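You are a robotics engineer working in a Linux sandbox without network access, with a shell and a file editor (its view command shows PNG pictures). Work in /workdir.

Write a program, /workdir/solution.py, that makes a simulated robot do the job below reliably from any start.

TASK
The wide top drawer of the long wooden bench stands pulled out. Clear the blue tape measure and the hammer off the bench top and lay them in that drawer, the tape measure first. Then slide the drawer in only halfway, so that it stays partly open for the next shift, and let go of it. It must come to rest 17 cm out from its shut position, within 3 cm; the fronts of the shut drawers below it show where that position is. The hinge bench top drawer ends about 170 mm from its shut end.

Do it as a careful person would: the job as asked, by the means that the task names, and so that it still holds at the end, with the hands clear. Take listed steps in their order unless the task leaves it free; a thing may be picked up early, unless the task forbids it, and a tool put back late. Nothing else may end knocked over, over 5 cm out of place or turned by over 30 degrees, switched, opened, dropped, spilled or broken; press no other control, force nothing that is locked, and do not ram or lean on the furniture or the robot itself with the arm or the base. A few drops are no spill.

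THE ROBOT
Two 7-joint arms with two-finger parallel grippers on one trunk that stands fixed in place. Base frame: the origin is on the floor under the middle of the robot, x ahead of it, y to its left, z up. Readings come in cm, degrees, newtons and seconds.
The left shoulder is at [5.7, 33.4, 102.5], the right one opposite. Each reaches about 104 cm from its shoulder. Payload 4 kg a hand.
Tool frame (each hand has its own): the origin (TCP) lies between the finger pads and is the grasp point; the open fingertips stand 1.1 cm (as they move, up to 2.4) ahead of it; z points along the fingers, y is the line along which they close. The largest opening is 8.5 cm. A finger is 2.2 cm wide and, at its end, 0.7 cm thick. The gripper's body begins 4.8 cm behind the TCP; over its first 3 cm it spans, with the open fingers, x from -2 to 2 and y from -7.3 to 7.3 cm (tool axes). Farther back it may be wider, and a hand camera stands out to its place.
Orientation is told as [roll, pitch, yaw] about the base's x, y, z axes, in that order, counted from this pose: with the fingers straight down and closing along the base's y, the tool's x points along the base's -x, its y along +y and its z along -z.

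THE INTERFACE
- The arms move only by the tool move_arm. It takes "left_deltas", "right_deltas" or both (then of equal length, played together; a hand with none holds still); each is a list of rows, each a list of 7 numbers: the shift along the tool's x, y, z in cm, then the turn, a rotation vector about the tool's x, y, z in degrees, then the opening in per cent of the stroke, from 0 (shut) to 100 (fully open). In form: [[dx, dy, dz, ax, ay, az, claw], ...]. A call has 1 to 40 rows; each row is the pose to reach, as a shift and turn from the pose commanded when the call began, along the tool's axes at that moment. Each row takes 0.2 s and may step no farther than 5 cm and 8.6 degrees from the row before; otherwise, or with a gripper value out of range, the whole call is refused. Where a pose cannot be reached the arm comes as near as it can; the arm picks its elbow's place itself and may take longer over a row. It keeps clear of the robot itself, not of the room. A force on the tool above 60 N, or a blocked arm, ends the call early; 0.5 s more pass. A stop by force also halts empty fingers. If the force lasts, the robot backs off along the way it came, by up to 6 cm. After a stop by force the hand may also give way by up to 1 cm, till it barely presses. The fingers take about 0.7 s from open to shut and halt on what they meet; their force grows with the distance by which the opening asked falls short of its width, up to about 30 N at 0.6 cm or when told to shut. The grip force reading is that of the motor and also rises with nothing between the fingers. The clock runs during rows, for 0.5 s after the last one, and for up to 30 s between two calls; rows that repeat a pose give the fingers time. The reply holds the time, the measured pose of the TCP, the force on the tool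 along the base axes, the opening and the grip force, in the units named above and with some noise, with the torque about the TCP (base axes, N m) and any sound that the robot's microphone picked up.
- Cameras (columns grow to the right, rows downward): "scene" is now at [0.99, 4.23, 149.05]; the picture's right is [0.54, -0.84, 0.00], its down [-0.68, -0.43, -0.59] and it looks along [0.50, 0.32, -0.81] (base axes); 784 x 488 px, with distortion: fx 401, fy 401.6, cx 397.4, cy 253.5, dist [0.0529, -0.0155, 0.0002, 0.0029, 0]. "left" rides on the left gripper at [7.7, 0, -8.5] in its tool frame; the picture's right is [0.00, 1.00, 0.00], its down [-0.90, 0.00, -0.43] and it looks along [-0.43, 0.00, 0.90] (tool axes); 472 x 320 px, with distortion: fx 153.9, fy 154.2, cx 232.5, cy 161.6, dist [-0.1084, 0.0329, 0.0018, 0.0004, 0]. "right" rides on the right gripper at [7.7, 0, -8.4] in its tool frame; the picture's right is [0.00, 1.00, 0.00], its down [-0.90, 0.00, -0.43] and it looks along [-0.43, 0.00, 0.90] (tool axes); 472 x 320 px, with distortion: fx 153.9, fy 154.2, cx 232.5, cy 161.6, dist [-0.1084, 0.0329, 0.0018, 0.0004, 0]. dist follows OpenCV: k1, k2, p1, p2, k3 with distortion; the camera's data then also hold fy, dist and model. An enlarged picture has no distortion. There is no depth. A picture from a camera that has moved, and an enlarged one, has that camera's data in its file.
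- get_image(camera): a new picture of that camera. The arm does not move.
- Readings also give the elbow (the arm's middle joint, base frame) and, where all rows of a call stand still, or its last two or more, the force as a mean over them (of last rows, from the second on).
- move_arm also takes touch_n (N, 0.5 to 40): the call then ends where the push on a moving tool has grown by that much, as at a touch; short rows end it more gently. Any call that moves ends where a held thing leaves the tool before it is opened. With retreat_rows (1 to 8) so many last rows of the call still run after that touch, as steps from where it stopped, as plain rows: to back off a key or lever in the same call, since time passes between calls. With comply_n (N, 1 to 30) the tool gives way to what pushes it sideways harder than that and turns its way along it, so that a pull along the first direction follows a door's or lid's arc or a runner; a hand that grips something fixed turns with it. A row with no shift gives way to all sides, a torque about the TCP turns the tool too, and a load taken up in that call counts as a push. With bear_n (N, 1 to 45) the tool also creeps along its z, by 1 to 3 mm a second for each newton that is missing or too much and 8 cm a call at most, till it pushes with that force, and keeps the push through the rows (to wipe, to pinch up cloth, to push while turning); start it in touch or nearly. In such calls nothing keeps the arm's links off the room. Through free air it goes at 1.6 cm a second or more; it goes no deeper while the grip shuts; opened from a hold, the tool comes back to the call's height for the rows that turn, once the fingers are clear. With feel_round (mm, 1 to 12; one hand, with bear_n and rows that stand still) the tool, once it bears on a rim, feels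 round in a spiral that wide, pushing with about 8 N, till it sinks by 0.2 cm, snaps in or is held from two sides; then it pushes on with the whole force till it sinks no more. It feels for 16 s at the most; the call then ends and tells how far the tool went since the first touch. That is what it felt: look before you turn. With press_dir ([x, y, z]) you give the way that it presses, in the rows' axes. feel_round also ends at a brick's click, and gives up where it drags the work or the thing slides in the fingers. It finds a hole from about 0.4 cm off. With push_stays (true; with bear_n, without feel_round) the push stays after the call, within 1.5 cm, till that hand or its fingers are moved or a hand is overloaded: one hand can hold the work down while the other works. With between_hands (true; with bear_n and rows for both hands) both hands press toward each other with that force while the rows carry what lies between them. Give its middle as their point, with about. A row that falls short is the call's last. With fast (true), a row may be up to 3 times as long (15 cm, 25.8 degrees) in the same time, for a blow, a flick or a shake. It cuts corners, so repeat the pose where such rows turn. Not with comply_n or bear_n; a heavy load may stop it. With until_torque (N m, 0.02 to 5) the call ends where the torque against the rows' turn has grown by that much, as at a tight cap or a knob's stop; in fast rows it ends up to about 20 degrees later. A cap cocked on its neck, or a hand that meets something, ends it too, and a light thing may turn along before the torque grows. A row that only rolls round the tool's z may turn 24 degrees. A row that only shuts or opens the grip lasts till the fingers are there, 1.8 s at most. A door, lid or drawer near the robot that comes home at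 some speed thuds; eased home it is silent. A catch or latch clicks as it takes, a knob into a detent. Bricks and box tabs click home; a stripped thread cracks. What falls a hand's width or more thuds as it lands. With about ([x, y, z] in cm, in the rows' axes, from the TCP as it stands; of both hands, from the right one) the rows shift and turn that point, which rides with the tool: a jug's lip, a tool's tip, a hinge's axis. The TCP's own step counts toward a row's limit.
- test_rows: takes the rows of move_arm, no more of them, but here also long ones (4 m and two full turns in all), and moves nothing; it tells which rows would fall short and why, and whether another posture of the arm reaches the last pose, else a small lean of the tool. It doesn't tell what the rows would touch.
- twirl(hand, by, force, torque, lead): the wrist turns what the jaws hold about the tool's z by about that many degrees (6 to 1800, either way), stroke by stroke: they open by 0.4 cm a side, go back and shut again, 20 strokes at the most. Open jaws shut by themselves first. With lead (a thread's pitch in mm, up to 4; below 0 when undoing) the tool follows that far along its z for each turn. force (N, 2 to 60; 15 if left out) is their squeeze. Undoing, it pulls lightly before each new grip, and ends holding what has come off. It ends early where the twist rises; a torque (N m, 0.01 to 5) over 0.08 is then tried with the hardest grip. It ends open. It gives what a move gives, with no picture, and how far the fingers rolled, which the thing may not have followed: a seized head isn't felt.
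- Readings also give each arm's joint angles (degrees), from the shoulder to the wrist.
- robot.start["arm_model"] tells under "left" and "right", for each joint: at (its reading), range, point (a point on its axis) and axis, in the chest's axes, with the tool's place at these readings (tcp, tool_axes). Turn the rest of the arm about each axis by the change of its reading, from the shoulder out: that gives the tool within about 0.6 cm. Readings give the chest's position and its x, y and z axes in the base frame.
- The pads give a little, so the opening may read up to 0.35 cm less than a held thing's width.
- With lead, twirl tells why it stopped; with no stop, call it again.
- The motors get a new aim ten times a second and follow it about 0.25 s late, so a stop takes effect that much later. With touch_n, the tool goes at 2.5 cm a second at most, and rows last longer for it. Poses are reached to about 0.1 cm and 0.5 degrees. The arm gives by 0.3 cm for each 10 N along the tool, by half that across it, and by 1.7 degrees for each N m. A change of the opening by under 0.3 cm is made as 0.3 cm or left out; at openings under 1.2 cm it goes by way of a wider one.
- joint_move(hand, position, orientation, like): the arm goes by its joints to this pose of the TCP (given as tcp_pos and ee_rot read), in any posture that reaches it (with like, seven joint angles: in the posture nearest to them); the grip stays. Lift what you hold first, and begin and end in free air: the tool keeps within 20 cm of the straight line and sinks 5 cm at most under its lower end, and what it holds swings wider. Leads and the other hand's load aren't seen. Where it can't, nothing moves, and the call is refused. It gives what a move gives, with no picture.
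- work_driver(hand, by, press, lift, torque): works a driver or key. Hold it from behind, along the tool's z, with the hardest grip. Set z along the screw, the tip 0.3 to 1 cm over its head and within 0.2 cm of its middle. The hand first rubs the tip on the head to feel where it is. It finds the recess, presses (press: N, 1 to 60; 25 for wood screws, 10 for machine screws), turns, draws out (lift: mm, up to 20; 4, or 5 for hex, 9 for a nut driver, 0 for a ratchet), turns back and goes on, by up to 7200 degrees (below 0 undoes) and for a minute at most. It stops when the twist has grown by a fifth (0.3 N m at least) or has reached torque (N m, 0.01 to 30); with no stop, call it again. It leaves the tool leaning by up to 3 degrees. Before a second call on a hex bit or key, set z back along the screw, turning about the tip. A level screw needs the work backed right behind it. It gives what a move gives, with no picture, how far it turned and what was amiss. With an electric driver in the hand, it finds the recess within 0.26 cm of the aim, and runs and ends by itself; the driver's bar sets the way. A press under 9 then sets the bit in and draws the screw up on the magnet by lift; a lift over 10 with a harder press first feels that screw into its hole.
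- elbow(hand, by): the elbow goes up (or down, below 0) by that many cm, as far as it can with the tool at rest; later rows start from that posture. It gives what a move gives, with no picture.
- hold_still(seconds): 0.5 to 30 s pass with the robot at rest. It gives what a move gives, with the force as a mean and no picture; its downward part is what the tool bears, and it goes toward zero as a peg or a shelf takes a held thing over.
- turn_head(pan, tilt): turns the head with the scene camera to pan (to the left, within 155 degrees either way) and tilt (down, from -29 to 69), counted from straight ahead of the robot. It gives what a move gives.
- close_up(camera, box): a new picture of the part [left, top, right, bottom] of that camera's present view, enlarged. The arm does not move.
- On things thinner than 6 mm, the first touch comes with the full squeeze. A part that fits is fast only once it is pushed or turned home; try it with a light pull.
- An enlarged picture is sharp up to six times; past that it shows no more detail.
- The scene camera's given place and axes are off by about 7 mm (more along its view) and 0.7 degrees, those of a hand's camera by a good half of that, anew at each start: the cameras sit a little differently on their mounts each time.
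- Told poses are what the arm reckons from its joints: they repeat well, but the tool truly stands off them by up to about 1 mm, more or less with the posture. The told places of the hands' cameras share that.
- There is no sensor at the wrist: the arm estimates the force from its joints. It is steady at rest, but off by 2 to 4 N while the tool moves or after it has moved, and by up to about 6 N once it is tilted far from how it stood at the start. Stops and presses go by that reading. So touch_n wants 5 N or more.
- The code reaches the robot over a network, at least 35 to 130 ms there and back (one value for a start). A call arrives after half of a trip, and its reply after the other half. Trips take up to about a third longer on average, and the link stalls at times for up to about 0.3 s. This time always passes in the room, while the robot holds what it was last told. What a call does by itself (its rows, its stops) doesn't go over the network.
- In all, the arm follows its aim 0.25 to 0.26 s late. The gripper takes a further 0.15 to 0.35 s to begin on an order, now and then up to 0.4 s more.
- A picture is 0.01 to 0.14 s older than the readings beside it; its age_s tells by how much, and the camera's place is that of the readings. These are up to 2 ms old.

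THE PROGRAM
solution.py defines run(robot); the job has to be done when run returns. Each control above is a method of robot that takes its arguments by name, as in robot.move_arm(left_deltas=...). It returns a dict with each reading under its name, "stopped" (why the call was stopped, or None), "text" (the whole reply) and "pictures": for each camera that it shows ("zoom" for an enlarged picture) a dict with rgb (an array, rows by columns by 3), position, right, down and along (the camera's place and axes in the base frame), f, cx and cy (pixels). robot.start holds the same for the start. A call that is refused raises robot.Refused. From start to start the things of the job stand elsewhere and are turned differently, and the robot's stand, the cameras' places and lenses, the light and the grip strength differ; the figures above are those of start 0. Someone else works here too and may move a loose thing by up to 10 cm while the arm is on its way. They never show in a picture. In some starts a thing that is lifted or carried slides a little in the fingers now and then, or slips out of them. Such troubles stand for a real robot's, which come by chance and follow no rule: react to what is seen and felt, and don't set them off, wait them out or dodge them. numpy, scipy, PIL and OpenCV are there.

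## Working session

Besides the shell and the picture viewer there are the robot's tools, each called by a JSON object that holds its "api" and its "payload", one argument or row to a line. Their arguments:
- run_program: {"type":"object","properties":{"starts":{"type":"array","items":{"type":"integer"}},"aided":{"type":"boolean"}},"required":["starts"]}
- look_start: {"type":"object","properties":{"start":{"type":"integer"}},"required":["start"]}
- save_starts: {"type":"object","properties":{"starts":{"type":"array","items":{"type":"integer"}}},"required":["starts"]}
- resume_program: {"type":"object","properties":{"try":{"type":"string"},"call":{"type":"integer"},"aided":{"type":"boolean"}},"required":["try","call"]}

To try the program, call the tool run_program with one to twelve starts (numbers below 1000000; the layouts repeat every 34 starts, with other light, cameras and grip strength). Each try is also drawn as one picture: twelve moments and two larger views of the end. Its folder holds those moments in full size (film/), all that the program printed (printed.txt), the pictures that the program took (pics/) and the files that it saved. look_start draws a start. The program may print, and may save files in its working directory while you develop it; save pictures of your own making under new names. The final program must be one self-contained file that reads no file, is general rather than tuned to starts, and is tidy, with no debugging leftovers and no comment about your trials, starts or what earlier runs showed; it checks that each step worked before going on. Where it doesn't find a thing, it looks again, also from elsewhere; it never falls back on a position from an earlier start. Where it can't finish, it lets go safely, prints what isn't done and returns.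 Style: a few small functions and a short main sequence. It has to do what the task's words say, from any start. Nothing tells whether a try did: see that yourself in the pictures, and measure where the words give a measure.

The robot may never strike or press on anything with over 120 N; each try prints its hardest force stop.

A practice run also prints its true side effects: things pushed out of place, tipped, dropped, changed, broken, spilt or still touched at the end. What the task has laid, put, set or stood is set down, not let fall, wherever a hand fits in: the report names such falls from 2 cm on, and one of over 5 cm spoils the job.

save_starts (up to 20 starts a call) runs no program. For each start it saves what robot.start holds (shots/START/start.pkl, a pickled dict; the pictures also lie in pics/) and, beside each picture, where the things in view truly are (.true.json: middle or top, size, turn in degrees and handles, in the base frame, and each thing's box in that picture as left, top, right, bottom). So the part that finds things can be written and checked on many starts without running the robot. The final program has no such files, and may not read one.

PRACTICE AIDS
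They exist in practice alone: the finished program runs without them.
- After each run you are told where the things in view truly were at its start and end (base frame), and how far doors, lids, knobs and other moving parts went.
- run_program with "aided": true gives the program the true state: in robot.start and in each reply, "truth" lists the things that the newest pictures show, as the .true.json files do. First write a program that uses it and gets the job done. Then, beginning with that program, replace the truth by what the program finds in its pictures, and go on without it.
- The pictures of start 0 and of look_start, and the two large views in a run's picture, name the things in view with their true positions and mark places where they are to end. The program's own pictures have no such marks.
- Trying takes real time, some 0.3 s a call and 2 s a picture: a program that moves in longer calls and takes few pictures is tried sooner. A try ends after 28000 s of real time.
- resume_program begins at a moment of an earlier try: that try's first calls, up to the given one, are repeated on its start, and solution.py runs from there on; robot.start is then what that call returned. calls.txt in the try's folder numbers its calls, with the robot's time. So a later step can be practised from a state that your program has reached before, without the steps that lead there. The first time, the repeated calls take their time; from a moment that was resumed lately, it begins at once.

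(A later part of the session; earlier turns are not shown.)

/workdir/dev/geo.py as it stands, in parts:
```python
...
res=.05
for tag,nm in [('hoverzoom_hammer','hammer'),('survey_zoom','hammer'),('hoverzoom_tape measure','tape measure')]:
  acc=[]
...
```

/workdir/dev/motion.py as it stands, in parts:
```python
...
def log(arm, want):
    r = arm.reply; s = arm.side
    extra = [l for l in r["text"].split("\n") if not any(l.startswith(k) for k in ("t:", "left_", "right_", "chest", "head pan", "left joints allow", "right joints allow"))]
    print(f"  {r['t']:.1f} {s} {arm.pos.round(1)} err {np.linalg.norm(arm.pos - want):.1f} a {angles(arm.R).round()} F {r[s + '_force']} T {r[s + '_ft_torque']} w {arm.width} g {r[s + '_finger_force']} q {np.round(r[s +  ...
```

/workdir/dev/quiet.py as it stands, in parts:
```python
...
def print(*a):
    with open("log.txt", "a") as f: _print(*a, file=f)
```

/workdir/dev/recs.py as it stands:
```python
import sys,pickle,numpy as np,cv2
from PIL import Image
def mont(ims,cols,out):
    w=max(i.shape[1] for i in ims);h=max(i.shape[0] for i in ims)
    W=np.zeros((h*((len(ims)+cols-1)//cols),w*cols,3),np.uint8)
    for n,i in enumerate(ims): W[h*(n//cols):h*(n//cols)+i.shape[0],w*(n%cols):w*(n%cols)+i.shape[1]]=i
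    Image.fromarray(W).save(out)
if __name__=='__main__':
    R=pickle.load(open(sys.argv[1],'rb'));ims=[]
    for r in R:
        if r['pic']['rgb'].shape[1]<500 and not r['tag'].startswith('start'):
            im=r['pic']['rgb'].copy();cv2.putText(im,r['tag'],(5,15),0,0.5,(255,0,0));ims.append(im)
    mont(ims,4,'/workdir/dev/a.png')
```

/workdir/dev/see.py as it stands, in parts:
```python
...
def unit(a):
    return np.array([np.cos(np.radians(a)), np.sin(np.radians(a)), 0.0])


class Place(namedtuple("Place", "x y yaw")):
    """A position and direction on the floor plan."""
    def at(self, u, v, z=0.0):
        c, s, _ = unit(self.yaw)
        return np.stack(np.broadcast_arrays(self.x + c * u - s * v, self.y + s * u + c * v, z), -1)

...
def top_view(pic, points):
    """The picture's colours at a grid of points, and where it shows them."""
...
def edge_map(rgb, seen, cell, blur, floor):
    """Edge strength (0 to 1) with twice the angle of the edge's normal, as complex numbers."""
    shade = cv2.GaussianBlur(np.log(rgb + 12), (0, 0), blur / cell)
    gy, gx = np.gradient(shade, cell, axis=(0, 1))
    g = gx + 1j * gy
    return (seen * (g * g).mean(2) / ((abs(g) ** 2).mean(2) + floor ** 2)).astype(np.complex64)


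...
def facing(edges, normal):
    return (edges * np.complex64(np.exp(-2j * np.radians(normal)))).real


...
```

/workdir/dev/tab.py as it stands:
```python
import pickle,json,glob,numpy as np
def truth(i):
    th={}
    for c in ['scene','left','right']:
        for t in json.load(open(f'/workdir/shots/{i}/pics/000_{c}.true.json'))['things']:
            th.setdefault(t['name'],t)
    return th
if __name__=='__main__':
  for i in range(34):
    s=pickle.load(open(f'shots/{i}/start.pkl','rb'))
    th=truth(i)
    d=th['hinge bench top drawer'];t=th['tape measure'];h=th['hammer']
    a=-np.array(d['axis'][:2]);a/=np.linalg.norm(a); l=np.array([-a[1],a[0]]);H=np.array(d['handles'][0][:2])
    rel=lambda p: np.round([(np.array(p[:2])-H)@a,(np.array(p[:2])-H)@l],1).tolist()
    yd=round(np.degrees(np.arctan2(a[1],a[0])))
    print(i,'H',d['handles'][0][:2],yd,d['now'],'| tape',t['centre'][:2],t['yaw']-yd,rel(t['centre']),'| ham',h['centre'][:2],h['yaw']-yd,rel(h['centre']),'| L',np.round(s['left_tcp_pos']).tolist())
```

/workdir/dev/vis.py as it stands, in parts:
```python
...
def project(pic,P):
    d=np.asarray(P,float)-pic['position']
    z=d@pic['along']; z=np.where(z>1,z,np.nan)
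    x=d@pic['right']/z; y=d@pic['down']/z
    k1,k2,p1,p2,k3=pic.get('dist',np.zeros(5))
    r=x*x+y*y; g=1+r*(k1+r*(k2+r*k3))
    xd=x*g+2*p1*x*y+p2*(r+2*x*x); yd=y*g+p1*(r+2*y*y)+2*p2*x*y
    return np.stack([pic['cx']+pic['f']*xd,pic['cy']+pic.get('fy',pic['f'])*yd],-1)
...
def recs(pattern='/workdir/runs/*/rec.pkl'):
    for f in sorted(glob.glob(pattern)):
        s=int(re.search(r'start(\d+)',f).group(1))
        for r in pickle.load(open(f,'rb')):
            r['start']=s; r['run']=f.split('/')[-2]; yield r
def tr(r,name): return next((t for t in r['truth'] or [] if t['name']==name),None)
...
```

View /workdir/dev/a.png

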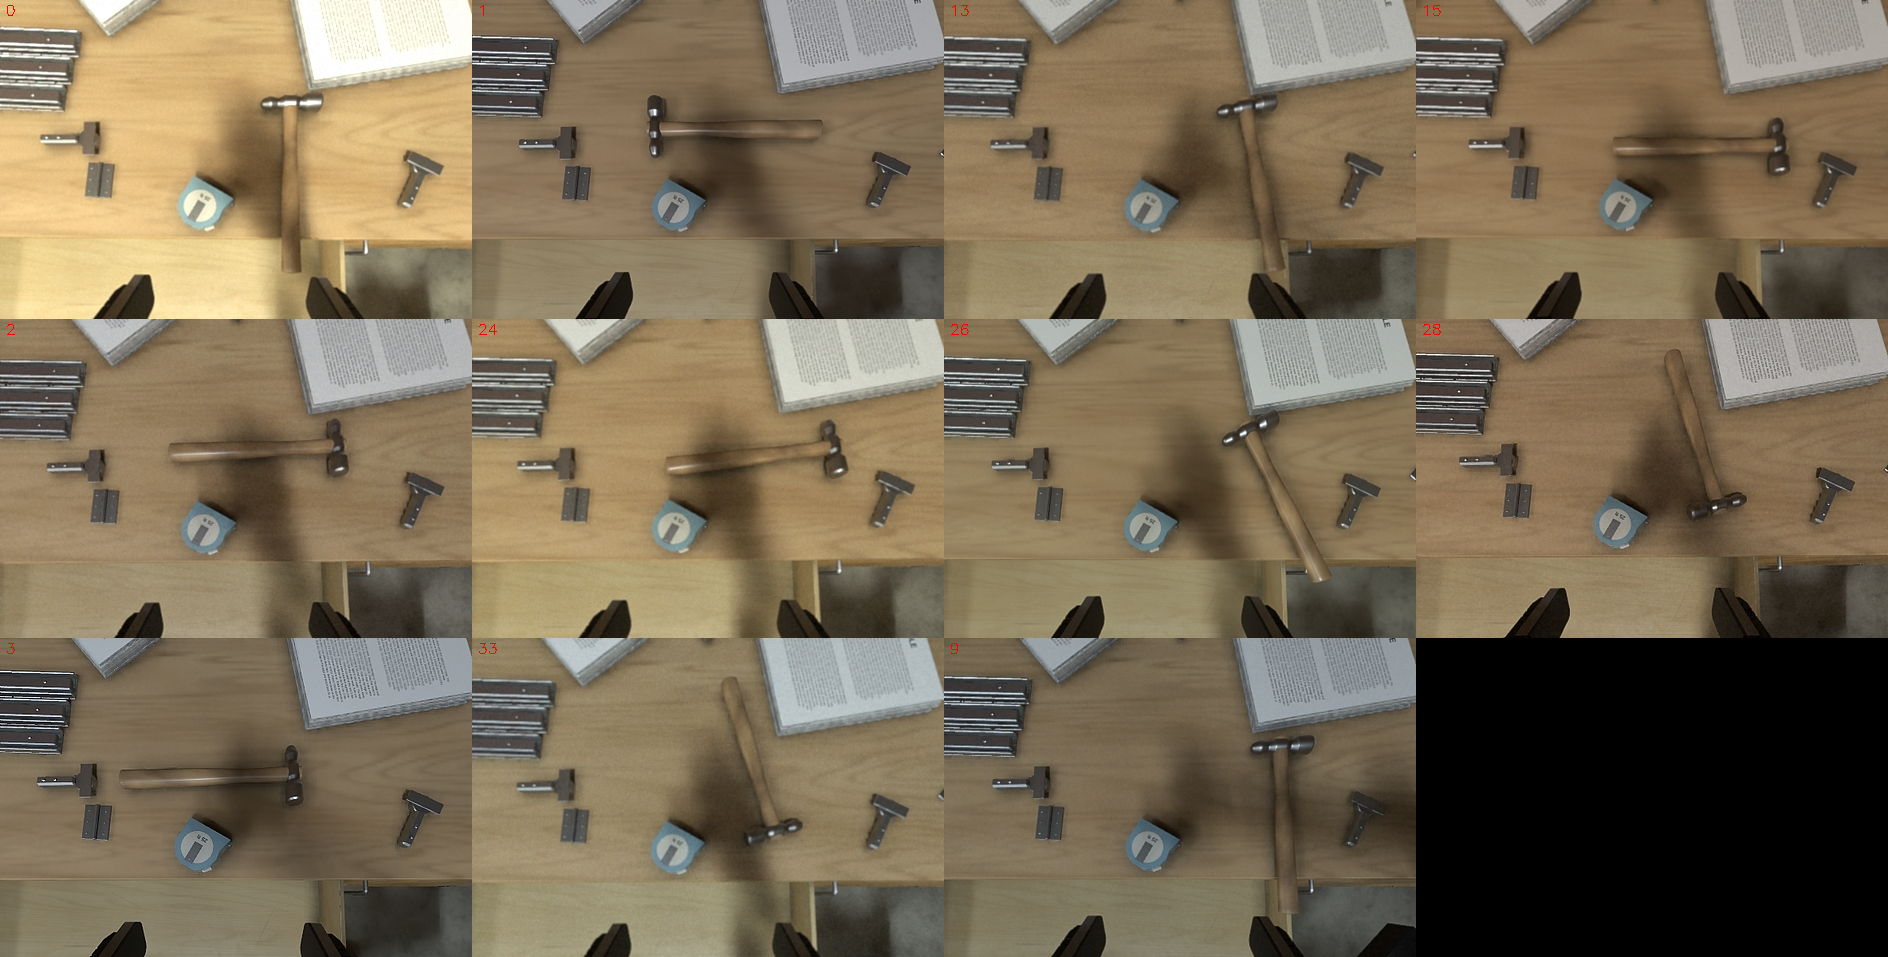

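View /workdir/dev/b.png

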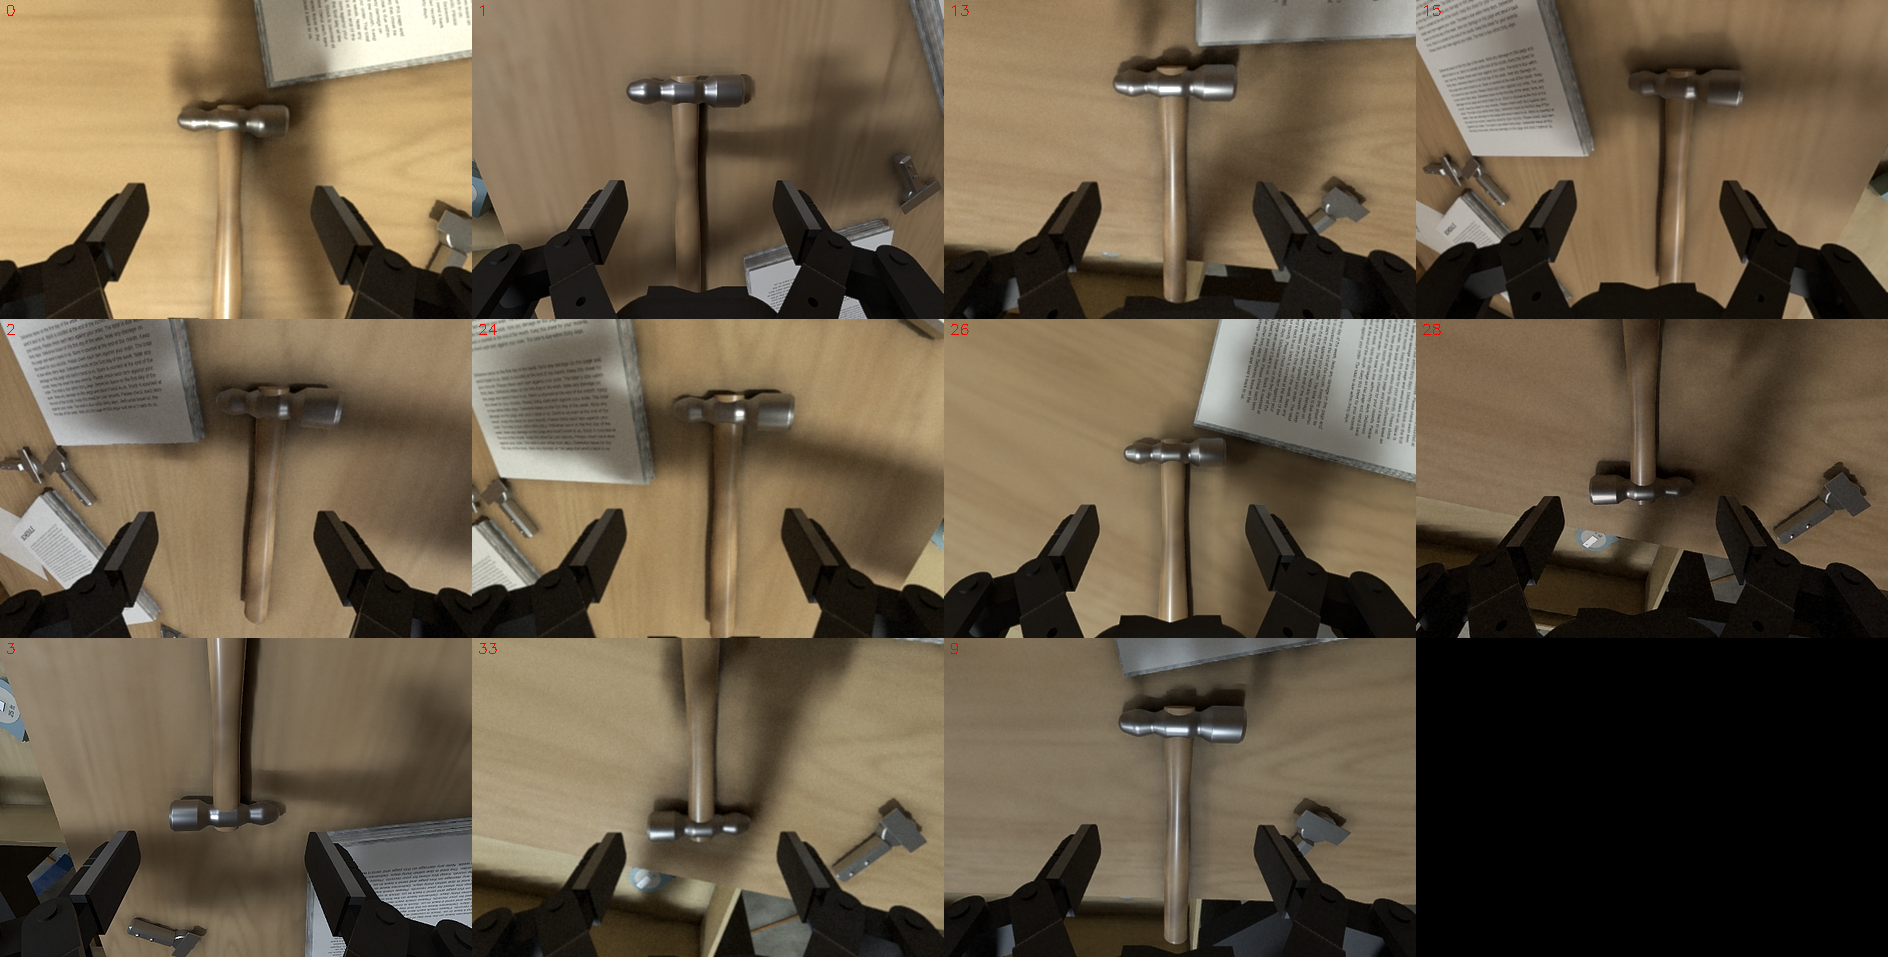

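```bash
cd /workdir/dev; cat > v2.py <<'E'
from vis import *
from see import *
from recs import mont
import sys
ims=[];seen_=set()
for r in recs():
    if r['tag']!=sys.argv[1] or r['start'] in seen_: continue
    seen_.add(r['start'])
    t=tr(r,'hammer'); pic=r['pic']
    if not t: continue
    if pic['rgb'].shape[1]<500: pic['jaws']=8.5
    head=np.array(t['centre'])+13.9*unit(t['yaw'])+0.3*unit(t['yaw']+90)
    P=Place(head[0],head[1],t['yaw'])
    us=np.arange(-35,8,0.15);vs=np.arange(-10,10,0.15)
    pts=P.at(us[None],vs[:,None],91.4)
    rgb,seen=top_view(pic,pts)
    L=cv2.GaussianBlur(np.log(rgb+8),(0,0),1.2)
    ch=L[...,0]-L[...,2]
    m=np.median(ch[seen])
    e=edge_map(rgb,seen,0.15,0.18,0.25)
    g=lambda a:np.repeat((np.clip(a,0,1)*255).astype(np.uint8)[...,None],3,2)
    im=np.hstack([np.clip(rgb*1.3,0,255).astype(np.uint8),g(1-ch/m),g(0.5+0.5*facing(e,90)),g((np.median(L[seen].mean(1))-L.mean(2))/1.2+0.3)])
    ims.append(im)
mont(ims,1,'a.png')
E
python v2.py survey_zoom
```

```text
(no output)
```

View /workdir/dev/a.png

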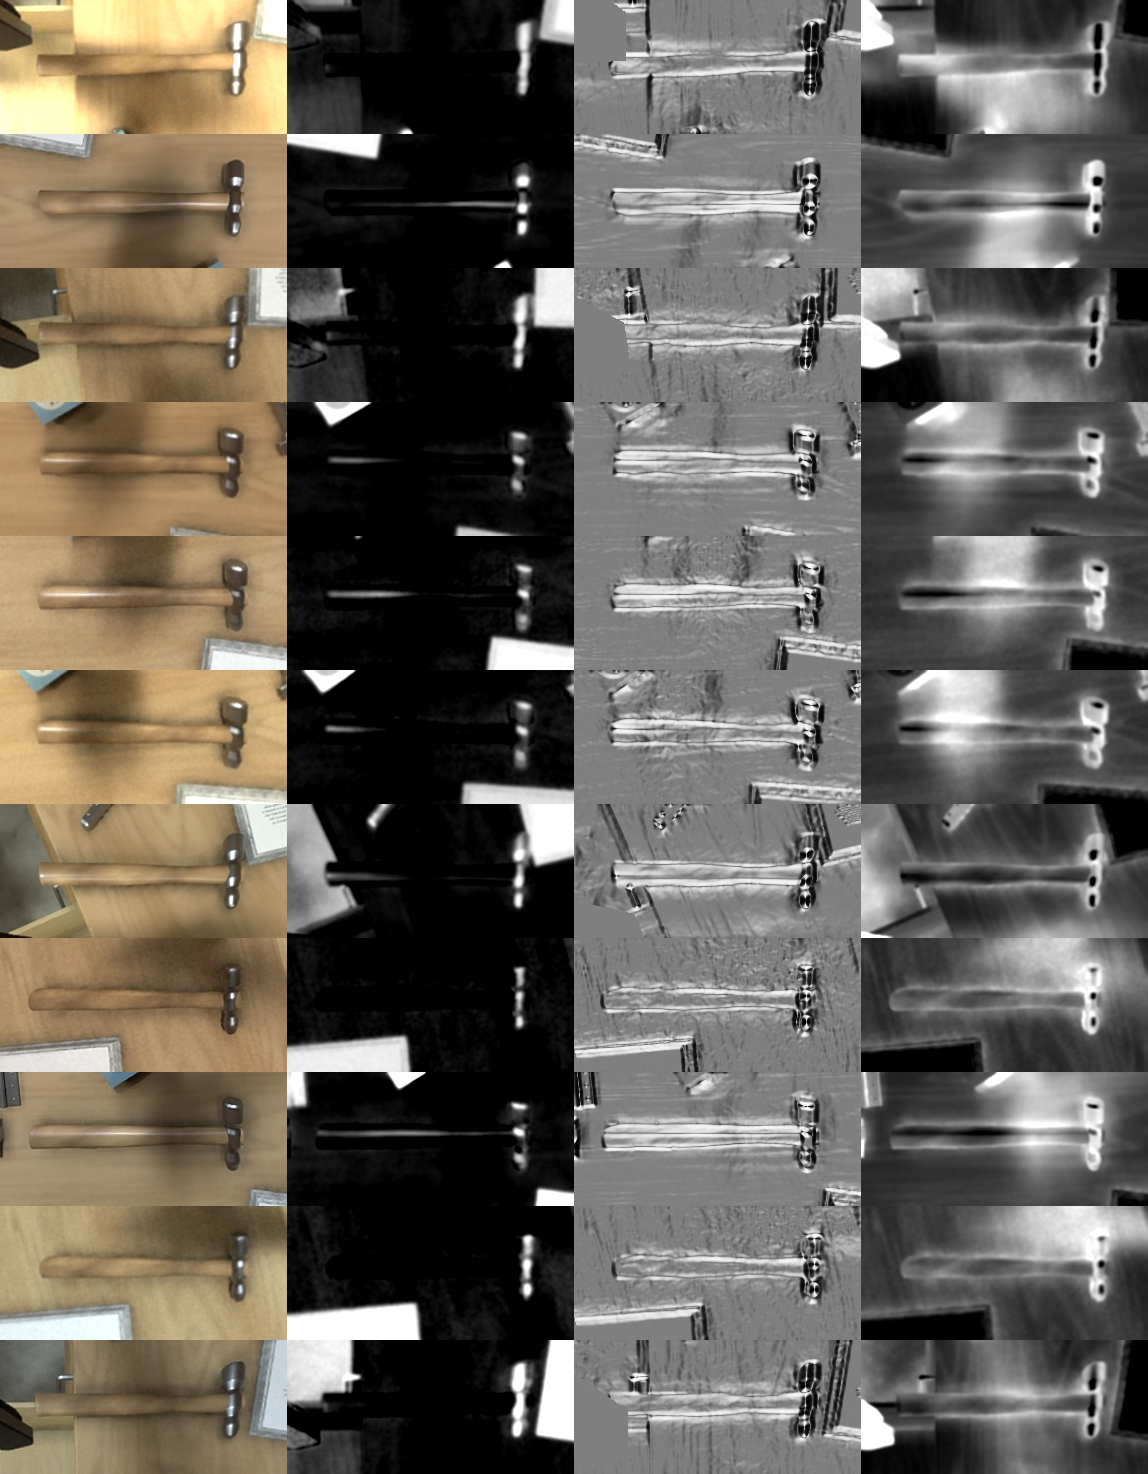

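```bash
cd /workdir/dev; cat > v2.py <<'E'
from vis import *
from see import *
from recs import mont
import sys
ims=[]
for tag in sys.argv[1:]:
  seen_=set();col=[]
  for r in recs():
    if r['tag']!=tag or r['start'] in seen_: continue
    seen_.add(r['start'])
    t=tr(r,'hammer'); pic=r['pic']
    if not t: continue
    if pic['rgb'].shape[1]<500: pic['jaws']=8.5 if 'down' not in tag and 'laid_' not in tag else 5.5
    head=np.array(t['centre'])+13.9*unit(t['yaw'])+0.3*unit(t['yaw']+90)
    P=Place(head[0],head[1],t['yaw'])
    c=0.2
    us=np.arange(-35,8,c);vs=np.arange(-10,10,c)
    pts=P.at(us[None],vs[:,None],91.4 if head[2]>85 else 74.6)
    rgb,seen=top_view(pic,pts)
    W=cv2.GaussianBlur(rgb[...,0]-rgb[...,2],(0,0),0.15/c)
    k=int(5/c)|1
    G=cv2.morphologyEx(W,cv2.MORPH_CLOSE,cv2.getStructuringElement(cv2.MORPH_ELLIPSE,(k,k)))
    m=np.median(W[seen])
    dip=(G-W)/np.maximum(G,0.3*m)*seen
    g=lambda a:np.repeat((np.clip(a,0,1)*255).astype(np.uint8)[...,None],3,2)
    im=np.hstack([np.clip(rgb*1.3,0,255).astype(np.uint8),g(dip*1.3)])
    col.append(im)
  ims.append(np.vstack(col))
mont(ims,len(ims),'a.png')
E
python v2.py survey_zoom hover_hammer down_hammer laidtop_hammer
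```

```text
(no output)
```

View /workdir/dev/a.png

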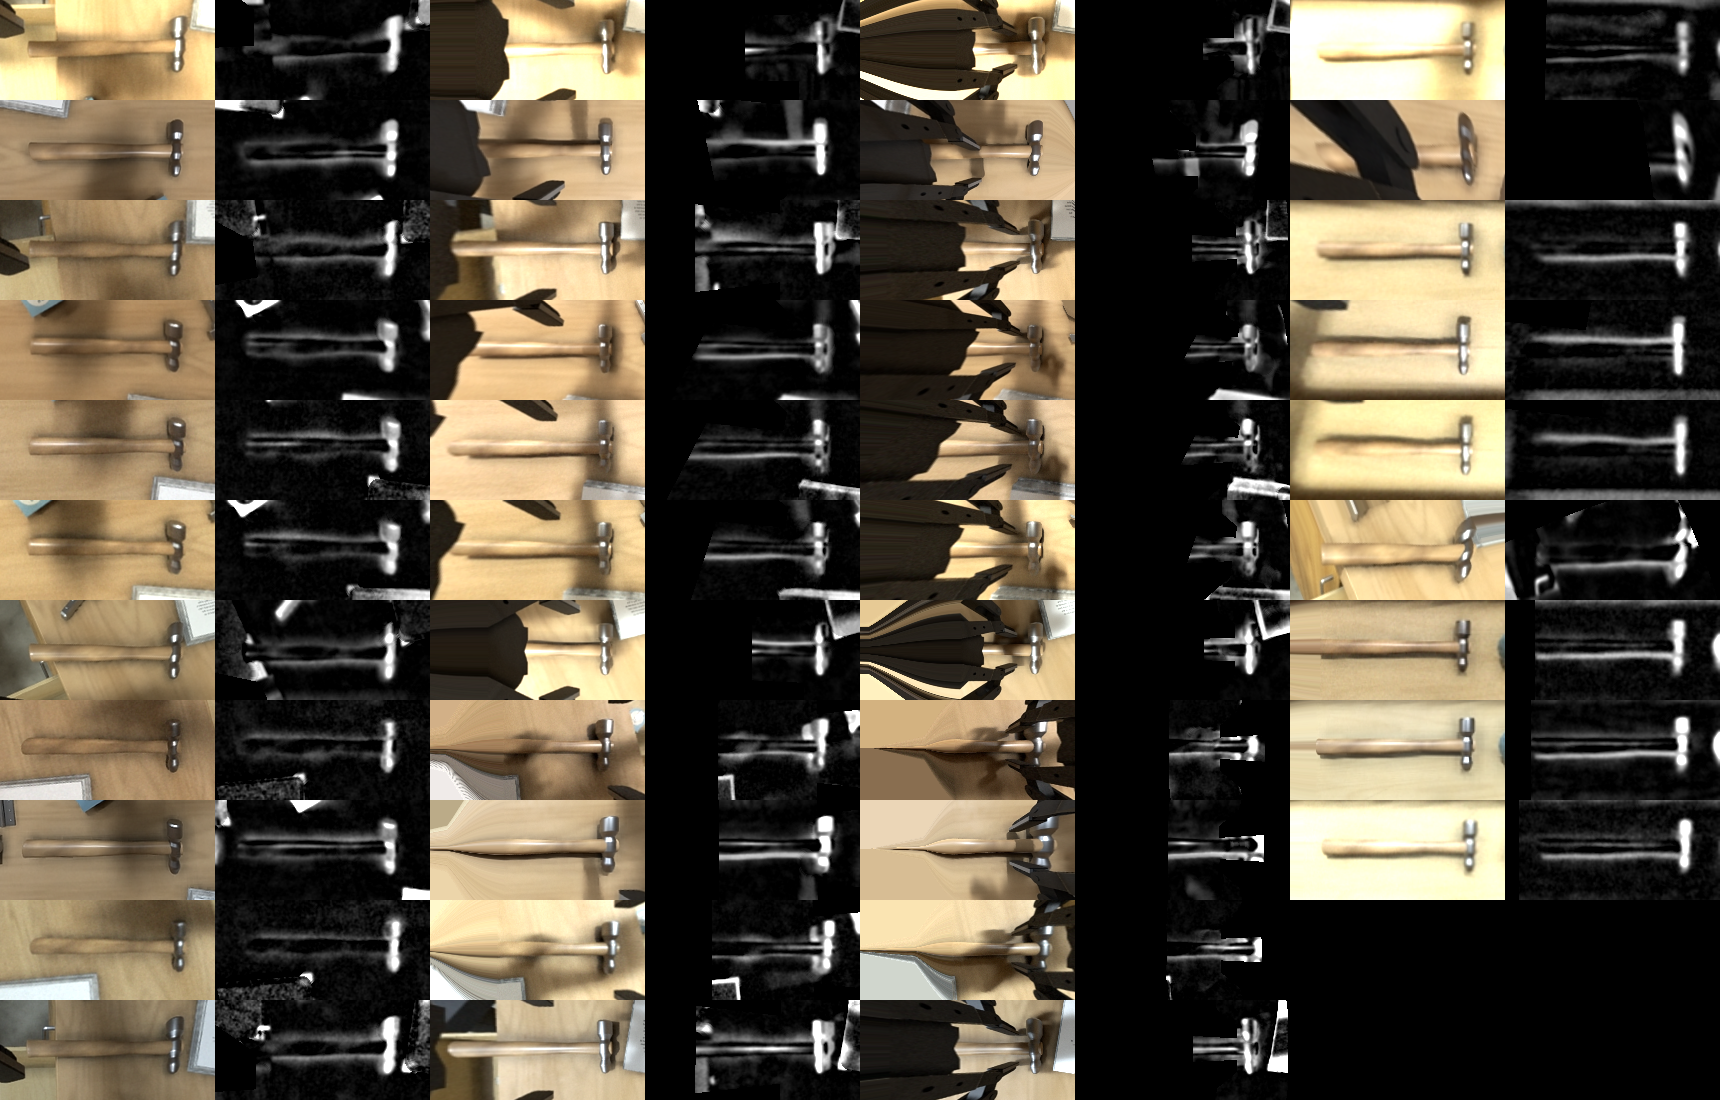

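```bash
cd /workdir/dev; cp see.py see_old.py; cat > see.py <<'E'
import cv2
import numpy as np
from collections import namedtuple

UP = np.array([0.0, 0.0, 1.0])
BENCH_Z, FLOOR_Z, RIM_Z, SIDE_Z = 90.0, 73.2, 85.3, 83.5


def unit(a):
    return np.array([np.cos(np.radians(a)), np.sin(np.radians(a)), 0.0])


class Place(namedtuple("Place", "x y yaw")):
    """A position and direction on the floor plan; u runs along the direction, v to its left."""

    def at(self, u, v, z=0.0):
        c, s, _ = unit(self.yaw)
        return np.stack(np.broadcast_arrays(self.x + c * u - s * v, self.y + s * u + c * v, z), -1)

    def local(self, points):
        d = np.asarray(points) - self.at(0, 0)
        return d @ unit(self.yaw), d @ unit(self.yaw + 90)


def patch(us, vs):
    return np.array([(u, v) for u in np.ravel(us) for v in np.ravel(vs)], float)


class TopView:
    """A picture laid flat on the level z, for seeking a shape of some reach within half of a centre."""

    def __init__(self, pic, centre, half, reach, cell, z):
        self.cell, self.rim = cell, int(reach / cell) + 1
        steps = cell * np.arange(-int(half / cell) - self.rim, int(half / cell) + self.rim + 1)
        points = Place(centre[0], centre[1], 0).at(steps[None], steps[:, None], z)
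        self.points = points[self.rim:-self.rim, self.rim:-self.rim]
        d = (points - pic["position"]).astype(np.float32)
        depth = np.maximum(d @ pic["along"], 1e-3)
        x, y = np.clip(d @ pic["right"] / depth, -3, 3), np.clip(d @ pic["down"] / depth, -3, 3)
        k1, k2, p1, p2, k3 = pic.get("dist", np.zeros(5))
        r = x * x + y * y
        gain = 1 + r * (k1 + r * (k2 + r * k3))
        col = pic["cx"] + pic["f"] * (x * gain + 2 * p1 * x * y + p2 * (r + 2 * x * x))
        row = pic["cy"] + pic.get("fy", pic["f"]) * (y * gain + p1 * (r + 2 * y * y) + 2 * p2 * x * y)
        h, w = pic["rgb"].shape[:2]
        self.seen = (col > 1) & (col < w - 2) & (row > 1) & (row < h - 2) & (r < 4)
        if "jaws" in pic:
            self.seen &= y < np.interp(abs(x) + (8.5 - pic["jaws"]) / 24, [0.3, 0.31, 0.52, 0.72, 1.05, 2], [0.6, 0.1, 0.1, 0.36, 0.42, 1])
        self.rgb = cv2.remap(pic["rgb"].astype(np.float32), np.float32(col), np.float32(row), cv2.INTER_LINEAR,
                             borderMode=cv2.BORDER_REPLICATE)

    def blur(self, layer, cm):
        return cv2.GaussianBlur(layer, (0, 0), cm / self.cell)

    def edges(self, blur, faint):
        """Edge strength (0 to 1) with twice the angle of the edge's normal, as complex numbers."""
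        gy, gx = np.gradient(self.blur(np.log(self.rgb + 12), blur), self.cell, axis=(0, 1))
        g = gx + 1j * gy
        return (self.seen * (g * g).mean(2) / ((abs(g) ** 2).mean(2) + faint ** 2)).astype(np.complex64)

    def mean(self, layer, shape, yaw):
        """For every place sought, the layer's mean over the shape set down there."""
        n, total = len(self.points), 0
        layer = layer.astype(np.float32)
        for dx, dy, _ in np.rint(Place(0, 0, yaw).at(*shape.T) / self.cell).astype(int) + self.rim:
            total = total + layer[dy:dy + n, dx:dx + n]
        return total / len(shape)


def facing(edges, normal):
    return (edges * np.complex64(np.exp(-2j * np.radians(normal)))).real


def best_place(view, yaws, rate):
    best = -np.inf, None
    for yaw in yaws:
        score = rate(yaw)
        at = np.unravel_index(score.argmax(), score.shape)
        if score[at] > best[0]:
            best = float(score[at]), Place(*view.points[at][:2], yaw)
    return best

DBG = {}
def match_hammer(pic, centre, half, cell, yaws, level):
    view = TopView(pic, centre, half, 29, cell, level + 1.4)
    warmth = view.blur(view.rgb[..., 0] - view.rgb[..., 2], 0.15)
    size = int(5 / cell) | 1
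    ground = cv2.morphologyEx(warmth, cv2.MORPH_CLOSE, np.ones((size, size)))
    wood = view.seen * np.clip(warmth / (view.rgb[..., 0] + 5) / 0.15 - 0.7, 0, 1)
    dip = view.seen * np.clip((ground - warmth) / np.maximum(ground, 30), 0, 0.7) / 0.7
    edges = view.edges(0.2, 0.2)

    def rate(yaw):
        def mean(layer, us, vs, need=0.6):
            shape = patch(us, vs)
            return view.mean(layer, shape, yaw) / np.maximum(view.mean(view.seen, shape, yaw), need)
        sides = facing(edges, yaw + 90)
        neck, shaft = np.arange(-10, -2, 1.5), np.arange(-28, -11, 2.5)
        head = np.minimum(*(mean(dip, (-0.6, 0, 0.6), s * np.array([1.5, 2.5, 3.5, 4.4])) for s in (1, -1)))
        head -= 0.5 * mean(dip, (-2.8, 2.8), (-4.5, -3.2, 3.2, 4.5)) + 0.3 * mean(dip, (-0.6, 0.6), (-6.8, 6.8))
        handle = [np.minimum(*(mean(sides, us, s * np.array([0.7, 1.1, 1.5]), need) for s in (1, -1))) - 0.7 * np.maximum(mean(sides, us, (-3.2, 3.2), need), 0)
                  for us, need in ((neck, 0.5), (shaft, 0.3))]
        w = mean(wood, np.arange(-28, -2, 2), (-0.8, 0.8), 0.2)
        DBG['parts'] = head, handle[0], handle[1], w
        return np.maximum(head, 0) * np.sqrt(np.maximum(handle[0], 0) * np.maximum(handle[1] + 0.1, 0.05)) * w ** 2
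    DBG['rate'] = rate; DBG['view'] = view
    return best_place(view, yaws, rate)
E
cat > t_ham.py <<'E'
from vis import *
import see, time, sys
from see import *
from multiprocessing import Pool
cv2.setNumThreads(1)
R=[r for r in recs() if r['tag'] in sys.argv[1].split(',')]
def one(r):
    t=tr(r,'hammer'); pic=r['pic']
    if not t or t['centre'][2]>95: return
    if pic['rgb'].shape[1]<500: pic['jaws']=8.5 if not any(k in r['tag'] for k in('down','laid_h')) else 5.5
    lev=90 if t['centre'][2]>85 else 73.2
    head=np.array(t['centre'])+13.9*unit(t['yaw'])+0.3*unit(t['yaw']+90)
    t0=time.time()
    c=pic['position']+15*unit(0) if 'survey' in r['tag'] else pic['position']
    yaws=range(0,360,4)
    s,p=match_hammer(pic,c,42 if 'survey' in r['tag'] else 30,0.4,yaws,lev)
    dt=time.time()-t0
    P=Place(head[0],head[1],t['yaw'])
    v=DBG['view']; far=np.linalg.norm(v.points[...,:2]-head[:2],axis=-1)>5
    s2,p2=best_place(v,yaws,lambda y:DBG['rate'](y)*far)
    DBG['rate'](p.yaw); at=np.unravel_index(np.linalg.norm(v.points[...,:2]-p[:2],axis=-1).argmin(),far.shape)
    return f"{r['start']:3d} {r['tag']:16s} {s:.2f} {np.round(P.local(p.at(0,0)),1)} {(p.yaw-t['yaw']+180)%360-180:.0f} parts {[round(float(a[at]),2) for a in DBG['parts']]} | 2nd {s2:.2f} {np.round(P.local(p2.at(0,0)))} {dt:.1f}s"
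with Pool(2) as pool:
    for o in pool.map(one,R):
        if o: print(o)
E
export OMP_NUM_THREADS=1; time python t_ham.py survey_zoom,hover_hammer,down_hammer,laidtop_hammer | sort -k2,2 -s
```

```text
  0 down_hammer      0.13 [-0.7 -0.7] -4 parts [0.58, 0.53, 0.0, 1.0] | 2nd 0.06 [ 10. -15.] 0.4s
  1 down_hammer      0.33 [-0.8 -0.1] -4 parts [0.8, 0.37, 0.35, 1.0] | 2nd 0.05 [-12.   3.] 0.4s
 13 down_hammer      0.09 [-0.5 -0.7] -4 parts [0.6, 0.25, 0.0, 1.0] | 2nd 0.02 [ 2. -5.] 0.4s
 15 down_hammer      0.11 [ 0.7 -0.4] -6 parts [0.46, 0.26, 0.14, 1.0] | 2nd 0.03 [-11.  -0.] 0.4s
  2 down_hammer      0.09 [ 0.7 -1. ] -8 parts [0.42, 0.19, 0.14, 0.98] | 2nd 0.07 [2. 7.] 0.4s
 24 down_hammer      0.09 [-0.3 -0.2] -4 parts [0.48, 0.35, 0.0, 0.98] | 2nd 0.07 [-2.  9.] 0.4s
 26 down_hammer      0.11 [-1.  -0.2] -4 parts [0.63, 0.3, 0.0, 1.0] | 2nd 0.06 [-6. -2.] 0.4s
 28 down_hammer      0.17 [-0.4 -0.3] -3 parts [0.45, 0.22, 0.69, 0.95] | 2nd 0.06 [ 1. 20.] 0.4s
  3 down_hammer      0.36 [ 1.  -0.5] -4 parts [0.61, 0.42, 0.72, 1.0] | 2nd 0.06 [-5. -1.] 0.4s
 33 down_hammer      0.20 [-1.1 -0. ] -7 parts [0.47, 0.31, 0.51, 0.99] | 2nd 0.06 [-6. -0.] 0.4s
  9 down_hammer      0.17 [2.4 2.9] 100 parts [0.55, 0.46, 0.13, 0.97] | 2nd 0.07 [4. 4.] 0.4s
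  0 hover_hammer     0.16 [-0.1 -0.9] -4 parts [0.66, 0.21, 0.18, 1.0] | 2nd 0.03 [ 5. -9.] 0.4s
  1 hover_hammer     0.47 [ 0.1 -0.6] 2 parts [0.89, 0.46, 0.51, 1.0] | 2nd 0.08 [-5. -1.] 0.4s
 13 hover_hammer     0.32 [ 0.1 -0.5] 0 parts [0.77, 0.39, 0.35, 0.99] | 2nd 0.06 [ 2. -5.] 0.4s
 15 hover_hammer     0.26 [0.5 0. ] -2 parts [0.52, 0.34, 0.6, 1.0] | 2nd 0.05 [ -1. -16.] 0.4s
  2 hover_hammer     0.19 [-0.4  0.6] 0 parts [0.33, 0.54, 0.54, 1.0] | 2nd 0.06 [2. 8.] 0.4s
 24 hover_hammer     0.28 [-0.7  0.7] 0 parts [0.51, 0.44, 0.58, 1.0] | 2nd 0.08 [10. -8.] 0.4s
 26 hover_hammer     0.30 [-0.3 -0.5] 4 parts [0.73, 0.59, 0.19, 1.0] | 2nd 0.05 [24. -7.] 0.4s
 28 hover_hammer     0.20 [-1.3 -0.3] 5 parts [0.51, 0.34, 0.34, 1.0] | 2nd 0.09 [14.  4.] 0.4s
  3 hover_hammer     0.46 [ 0.  -0.1] -4 parts [0.65, 0.7, 0.6, 1.0] | 2nd 0.12 [ -1. -24.] 0.4s
 33 hover_hammer     0.26 [ 1.3 -0.6] 1 parts [0.77, 0.28, 0.29, 1.0] | 2nd 0.07 [-16.  10.] 0.4s
  9 hover_hammer     0.23 [-0.  -0.2] 0 parts [0.79, 0.25, 0.35, 0.93] | 2nd 0.05 [-25.  -2.] 0.4s
  0 laidtop_hammer   0.29 [0.4 0.2] -5 parts [0.62, 0.43, 0.41, 1.0] | 2nd 0.08 [ -3. -21.] 0.4s
  1 laidtop_hammer   0.08 [16.5 48.3] 12 parts [0.11, 0.61, 0.69, 1.0] | 2nd 0.08 [17. 48.] 0.4s
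 13 laidtop_hammer   0.41 [0.1 0.6] -2 parts [0.72, 0.48, 0.57, 1.0] | 2nd 0.09 [-0. -9.] 0.4s
  2 laidtop_hammer   0.57 [-0.5 -1.4] 2 parts [0.83, 0.71, 0.56, 1.0] | 2nd 0.08 [-26.  22.] 0.4s
 24 laidtop_hammer   0.59 [-0.  -1.1] 3 parts [0.84, 0.66, 0.65, 1.0] | 2nd 0.06 [1. 8.] 0.4s
 26 laidtop_hammer   0.11 [-45.3  20.9] -115 parts [0.24, 0.64, 0.27, 0.95] | 2nd 0.11 [-45.  21.] 0.4s
 28 laidtop_hammer   0.43 [-0.9  0. ] -2 parts [0.72, 0.54, 0.58, 1.0] | 2nd 0.09 [-0. -9.] 0.4s
  3 laidtop_hammer   0.36 [-0.2 -0.2] -2 parts [0.66, 0.5, 0.56, 0.97] | 2nd 0.07 [-8. -1.] 0.4s
 33 laidtop_hammer   0.37 [ 0.5 -0.1] -2 parts [0.68, 0.48, 0.59, 0.97] | 2nd 0.09 [14. -2.] 0.4s
  0 survey_zoom      0.30 [ 0.2 -0.6] 0 parts [0.87, 0.39, 0.2, 1.0] | 2nd 0.07 [-19.  11.] 0.7s
  0 survey_zoom      0.30 [ 0.3 -0.8] 0 parts [0.87, 0.33, 0.27, 1.0] | 2nd 0.08 [-7. 34.] 0.6s
  1 survey_zoom      0.35 [-0.   0.2] -2 parts [0.82, 0.47, 0.29, 1.0] | 2nd 0.06 [15.  3.] 0.6s
  1 survey_zoom      0.38 [ 0.  -0.2] -2 parts [0.86, 0.43, 0.38, 0.99] | 2nd 0.06 [15.  3.] 0.6s
 13 survey_zoom      0.26 [-0.5 -0.1] 0 parts [0.73, 0.33, 0.3, 1.0] | 2nd 0.06 [-14. -19.] 0.7s
 13 survey_zoom      0.25 [-0.4  0. ] 0 parts [0.73, 0.32, 0.25, 1.0] | 2nd 0.06 [-3. 37.] 0.6s
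 15 survey_zoom      0.37 [-0.3 -0.6] 2 parts [0.8, 0.45, 0.36, 1.0] | 2nd 0.06 [-46.  -1.] 0.7s
 15 survey_zoom      0.30 [-0.  -0.5] 2 parts [0.77, 0.36, 0.34, 1.0] | 2nd 0.05 [-20.  -1.] 0.7s
  2 survey_zoom      0.31 [ 0.1 -1.5] -4 parts [0.74, 0.39, 0.36, 1.0] | 2nd 0.06 [-20. -15.] 0.6s
  2 survey_zoom      0.29 [ 0.4 -1.4] 0 parts [0.8, 0.28, 0.36, 1.0] | 2nd 0.06 [-42.  -3.] 0.7s
 24 survey_zoom      0.26 [ 0.1 -0.5] 0 parts [0.85, 0.38, 0.17, 0.98] | 2nd 0.07 [-47.   1.] 0.6s
 24 survey_zoom      0.26 [0.1 0.2] 4 parts [0.76, 0.33, 0.26, 1.0] | 2nd 0.06 [-47.   1.] 0.6s
 26 survey_zoom      0.43 [-0.3  0.9] 0 parts [0.8, 0.47, 0.53, 1.0] | 2nd 0.06 [ 8. 37.] 0.7s
 26 survey_zoom      0.40 [-0.4  0.6] 0 parts [0.81, 0.42, 0.47, 1.0] | 2nd 0.06 [ 8. 37.] 0.6s
 28 survey_zoom      0.19 [-0.9 -0.8] 1 parts [0.68, 0.31, 0.15, 1.0] | 2nd 0.07 [-17. -34.] 0.7s
 28 survey_zoom      0.20 [-0.2 -0.6] 1 parts [0.78, 0.25, 0.16, 1.0] | 2nd 0.06 [-17. -34.] 0.6s
  3 survey_zoom      0.26 [-0.1 -1. ] 0 parts [0.69, 0.27, 0.44, 1.0] | 2nd 0.15 [-35.  -3.] 0.7s
  3 survey_zoom      0.28 [ 0.  -1.1] 0 parts [0.69, 0.33, 0.42, 1.0] | 2nd 0.14 [-35.  -3.] 0.6s
 33 survey_zoom      0.20 [ 0.3 -0.8] 1 parts [0.73, 0.26, 0.19, 1.0] | 2nd 0.06 [  0. -15.] 0.7s
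 33 survey_zoom      0.20 [ 1.2 -0.8] 1 parts [0.75, 0.28, 0.15, 1.0] | 2nd 0.05 [-16. -34.] 0.6s
  9 survey_zoom      0.33 [-0.5 -0.5] 0 parts [0.81, 0.39, 0.32, 1.0] | 2nd 0.08 [-9. -0.] 0.7s
  9 survey_zoom      0.34 [-0.6 -0.4] 0 parts [0.82, 0.39, 0.33, 1.0] | 2nd 0.09 [-14. -13.] 0.6s
real	0m27.435s
user	0m52.085s
sys	0m0.151s
```

```bash
cd /workdir/dev; cat > v3.py <<'E'
from vis import *
from see import *
from recs import mont
import sys
cols=[]
for tag in sys.argv[1:]:
  seen_=set();col=[]
  for r in recs():
    if r['tag']!=tag or r['start'] in seen_: continue
    seen_.add(r['start'])
    t=tr(r,'tape measure'); pic=r['pic']
    if not t: continue
    if pic['rgb'].shape[1]<500: pic['jaws']=8.5
    c=np.array(t['centre']); lev=90 if c[2]>85 else 73.2
    ims=[];ms=[]
    for z in (3.2,0.3):
        v=TopView(pic,c,1,6,0.1,lev+z)
        L=v.blur(np.log(v.rgb+10),0.08)
        ch=L[...,2]-L[...,0]
        ms.append(ch)
        ims.append(np.clip(v.rgb,0,255).astype(np.uint8))
    g=lambda a:np.repeat((np.clip(a,0,1)*255).astype(np.uint8)[...,None],3,2)
    im=np.hstack([ims[0],g(ms[0]*0.7+0.5),g(np.minimum(*ms)>-0.15)])
    col.append(im)
  cols.append(np.vstack(col))
mont(cols,len(cols),'a.png')
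E
python v3.py survey_zoom "hoverzoom_tape measure" "down_tape measure" "laidtop_tape measure"
```

```text
(no output)
```

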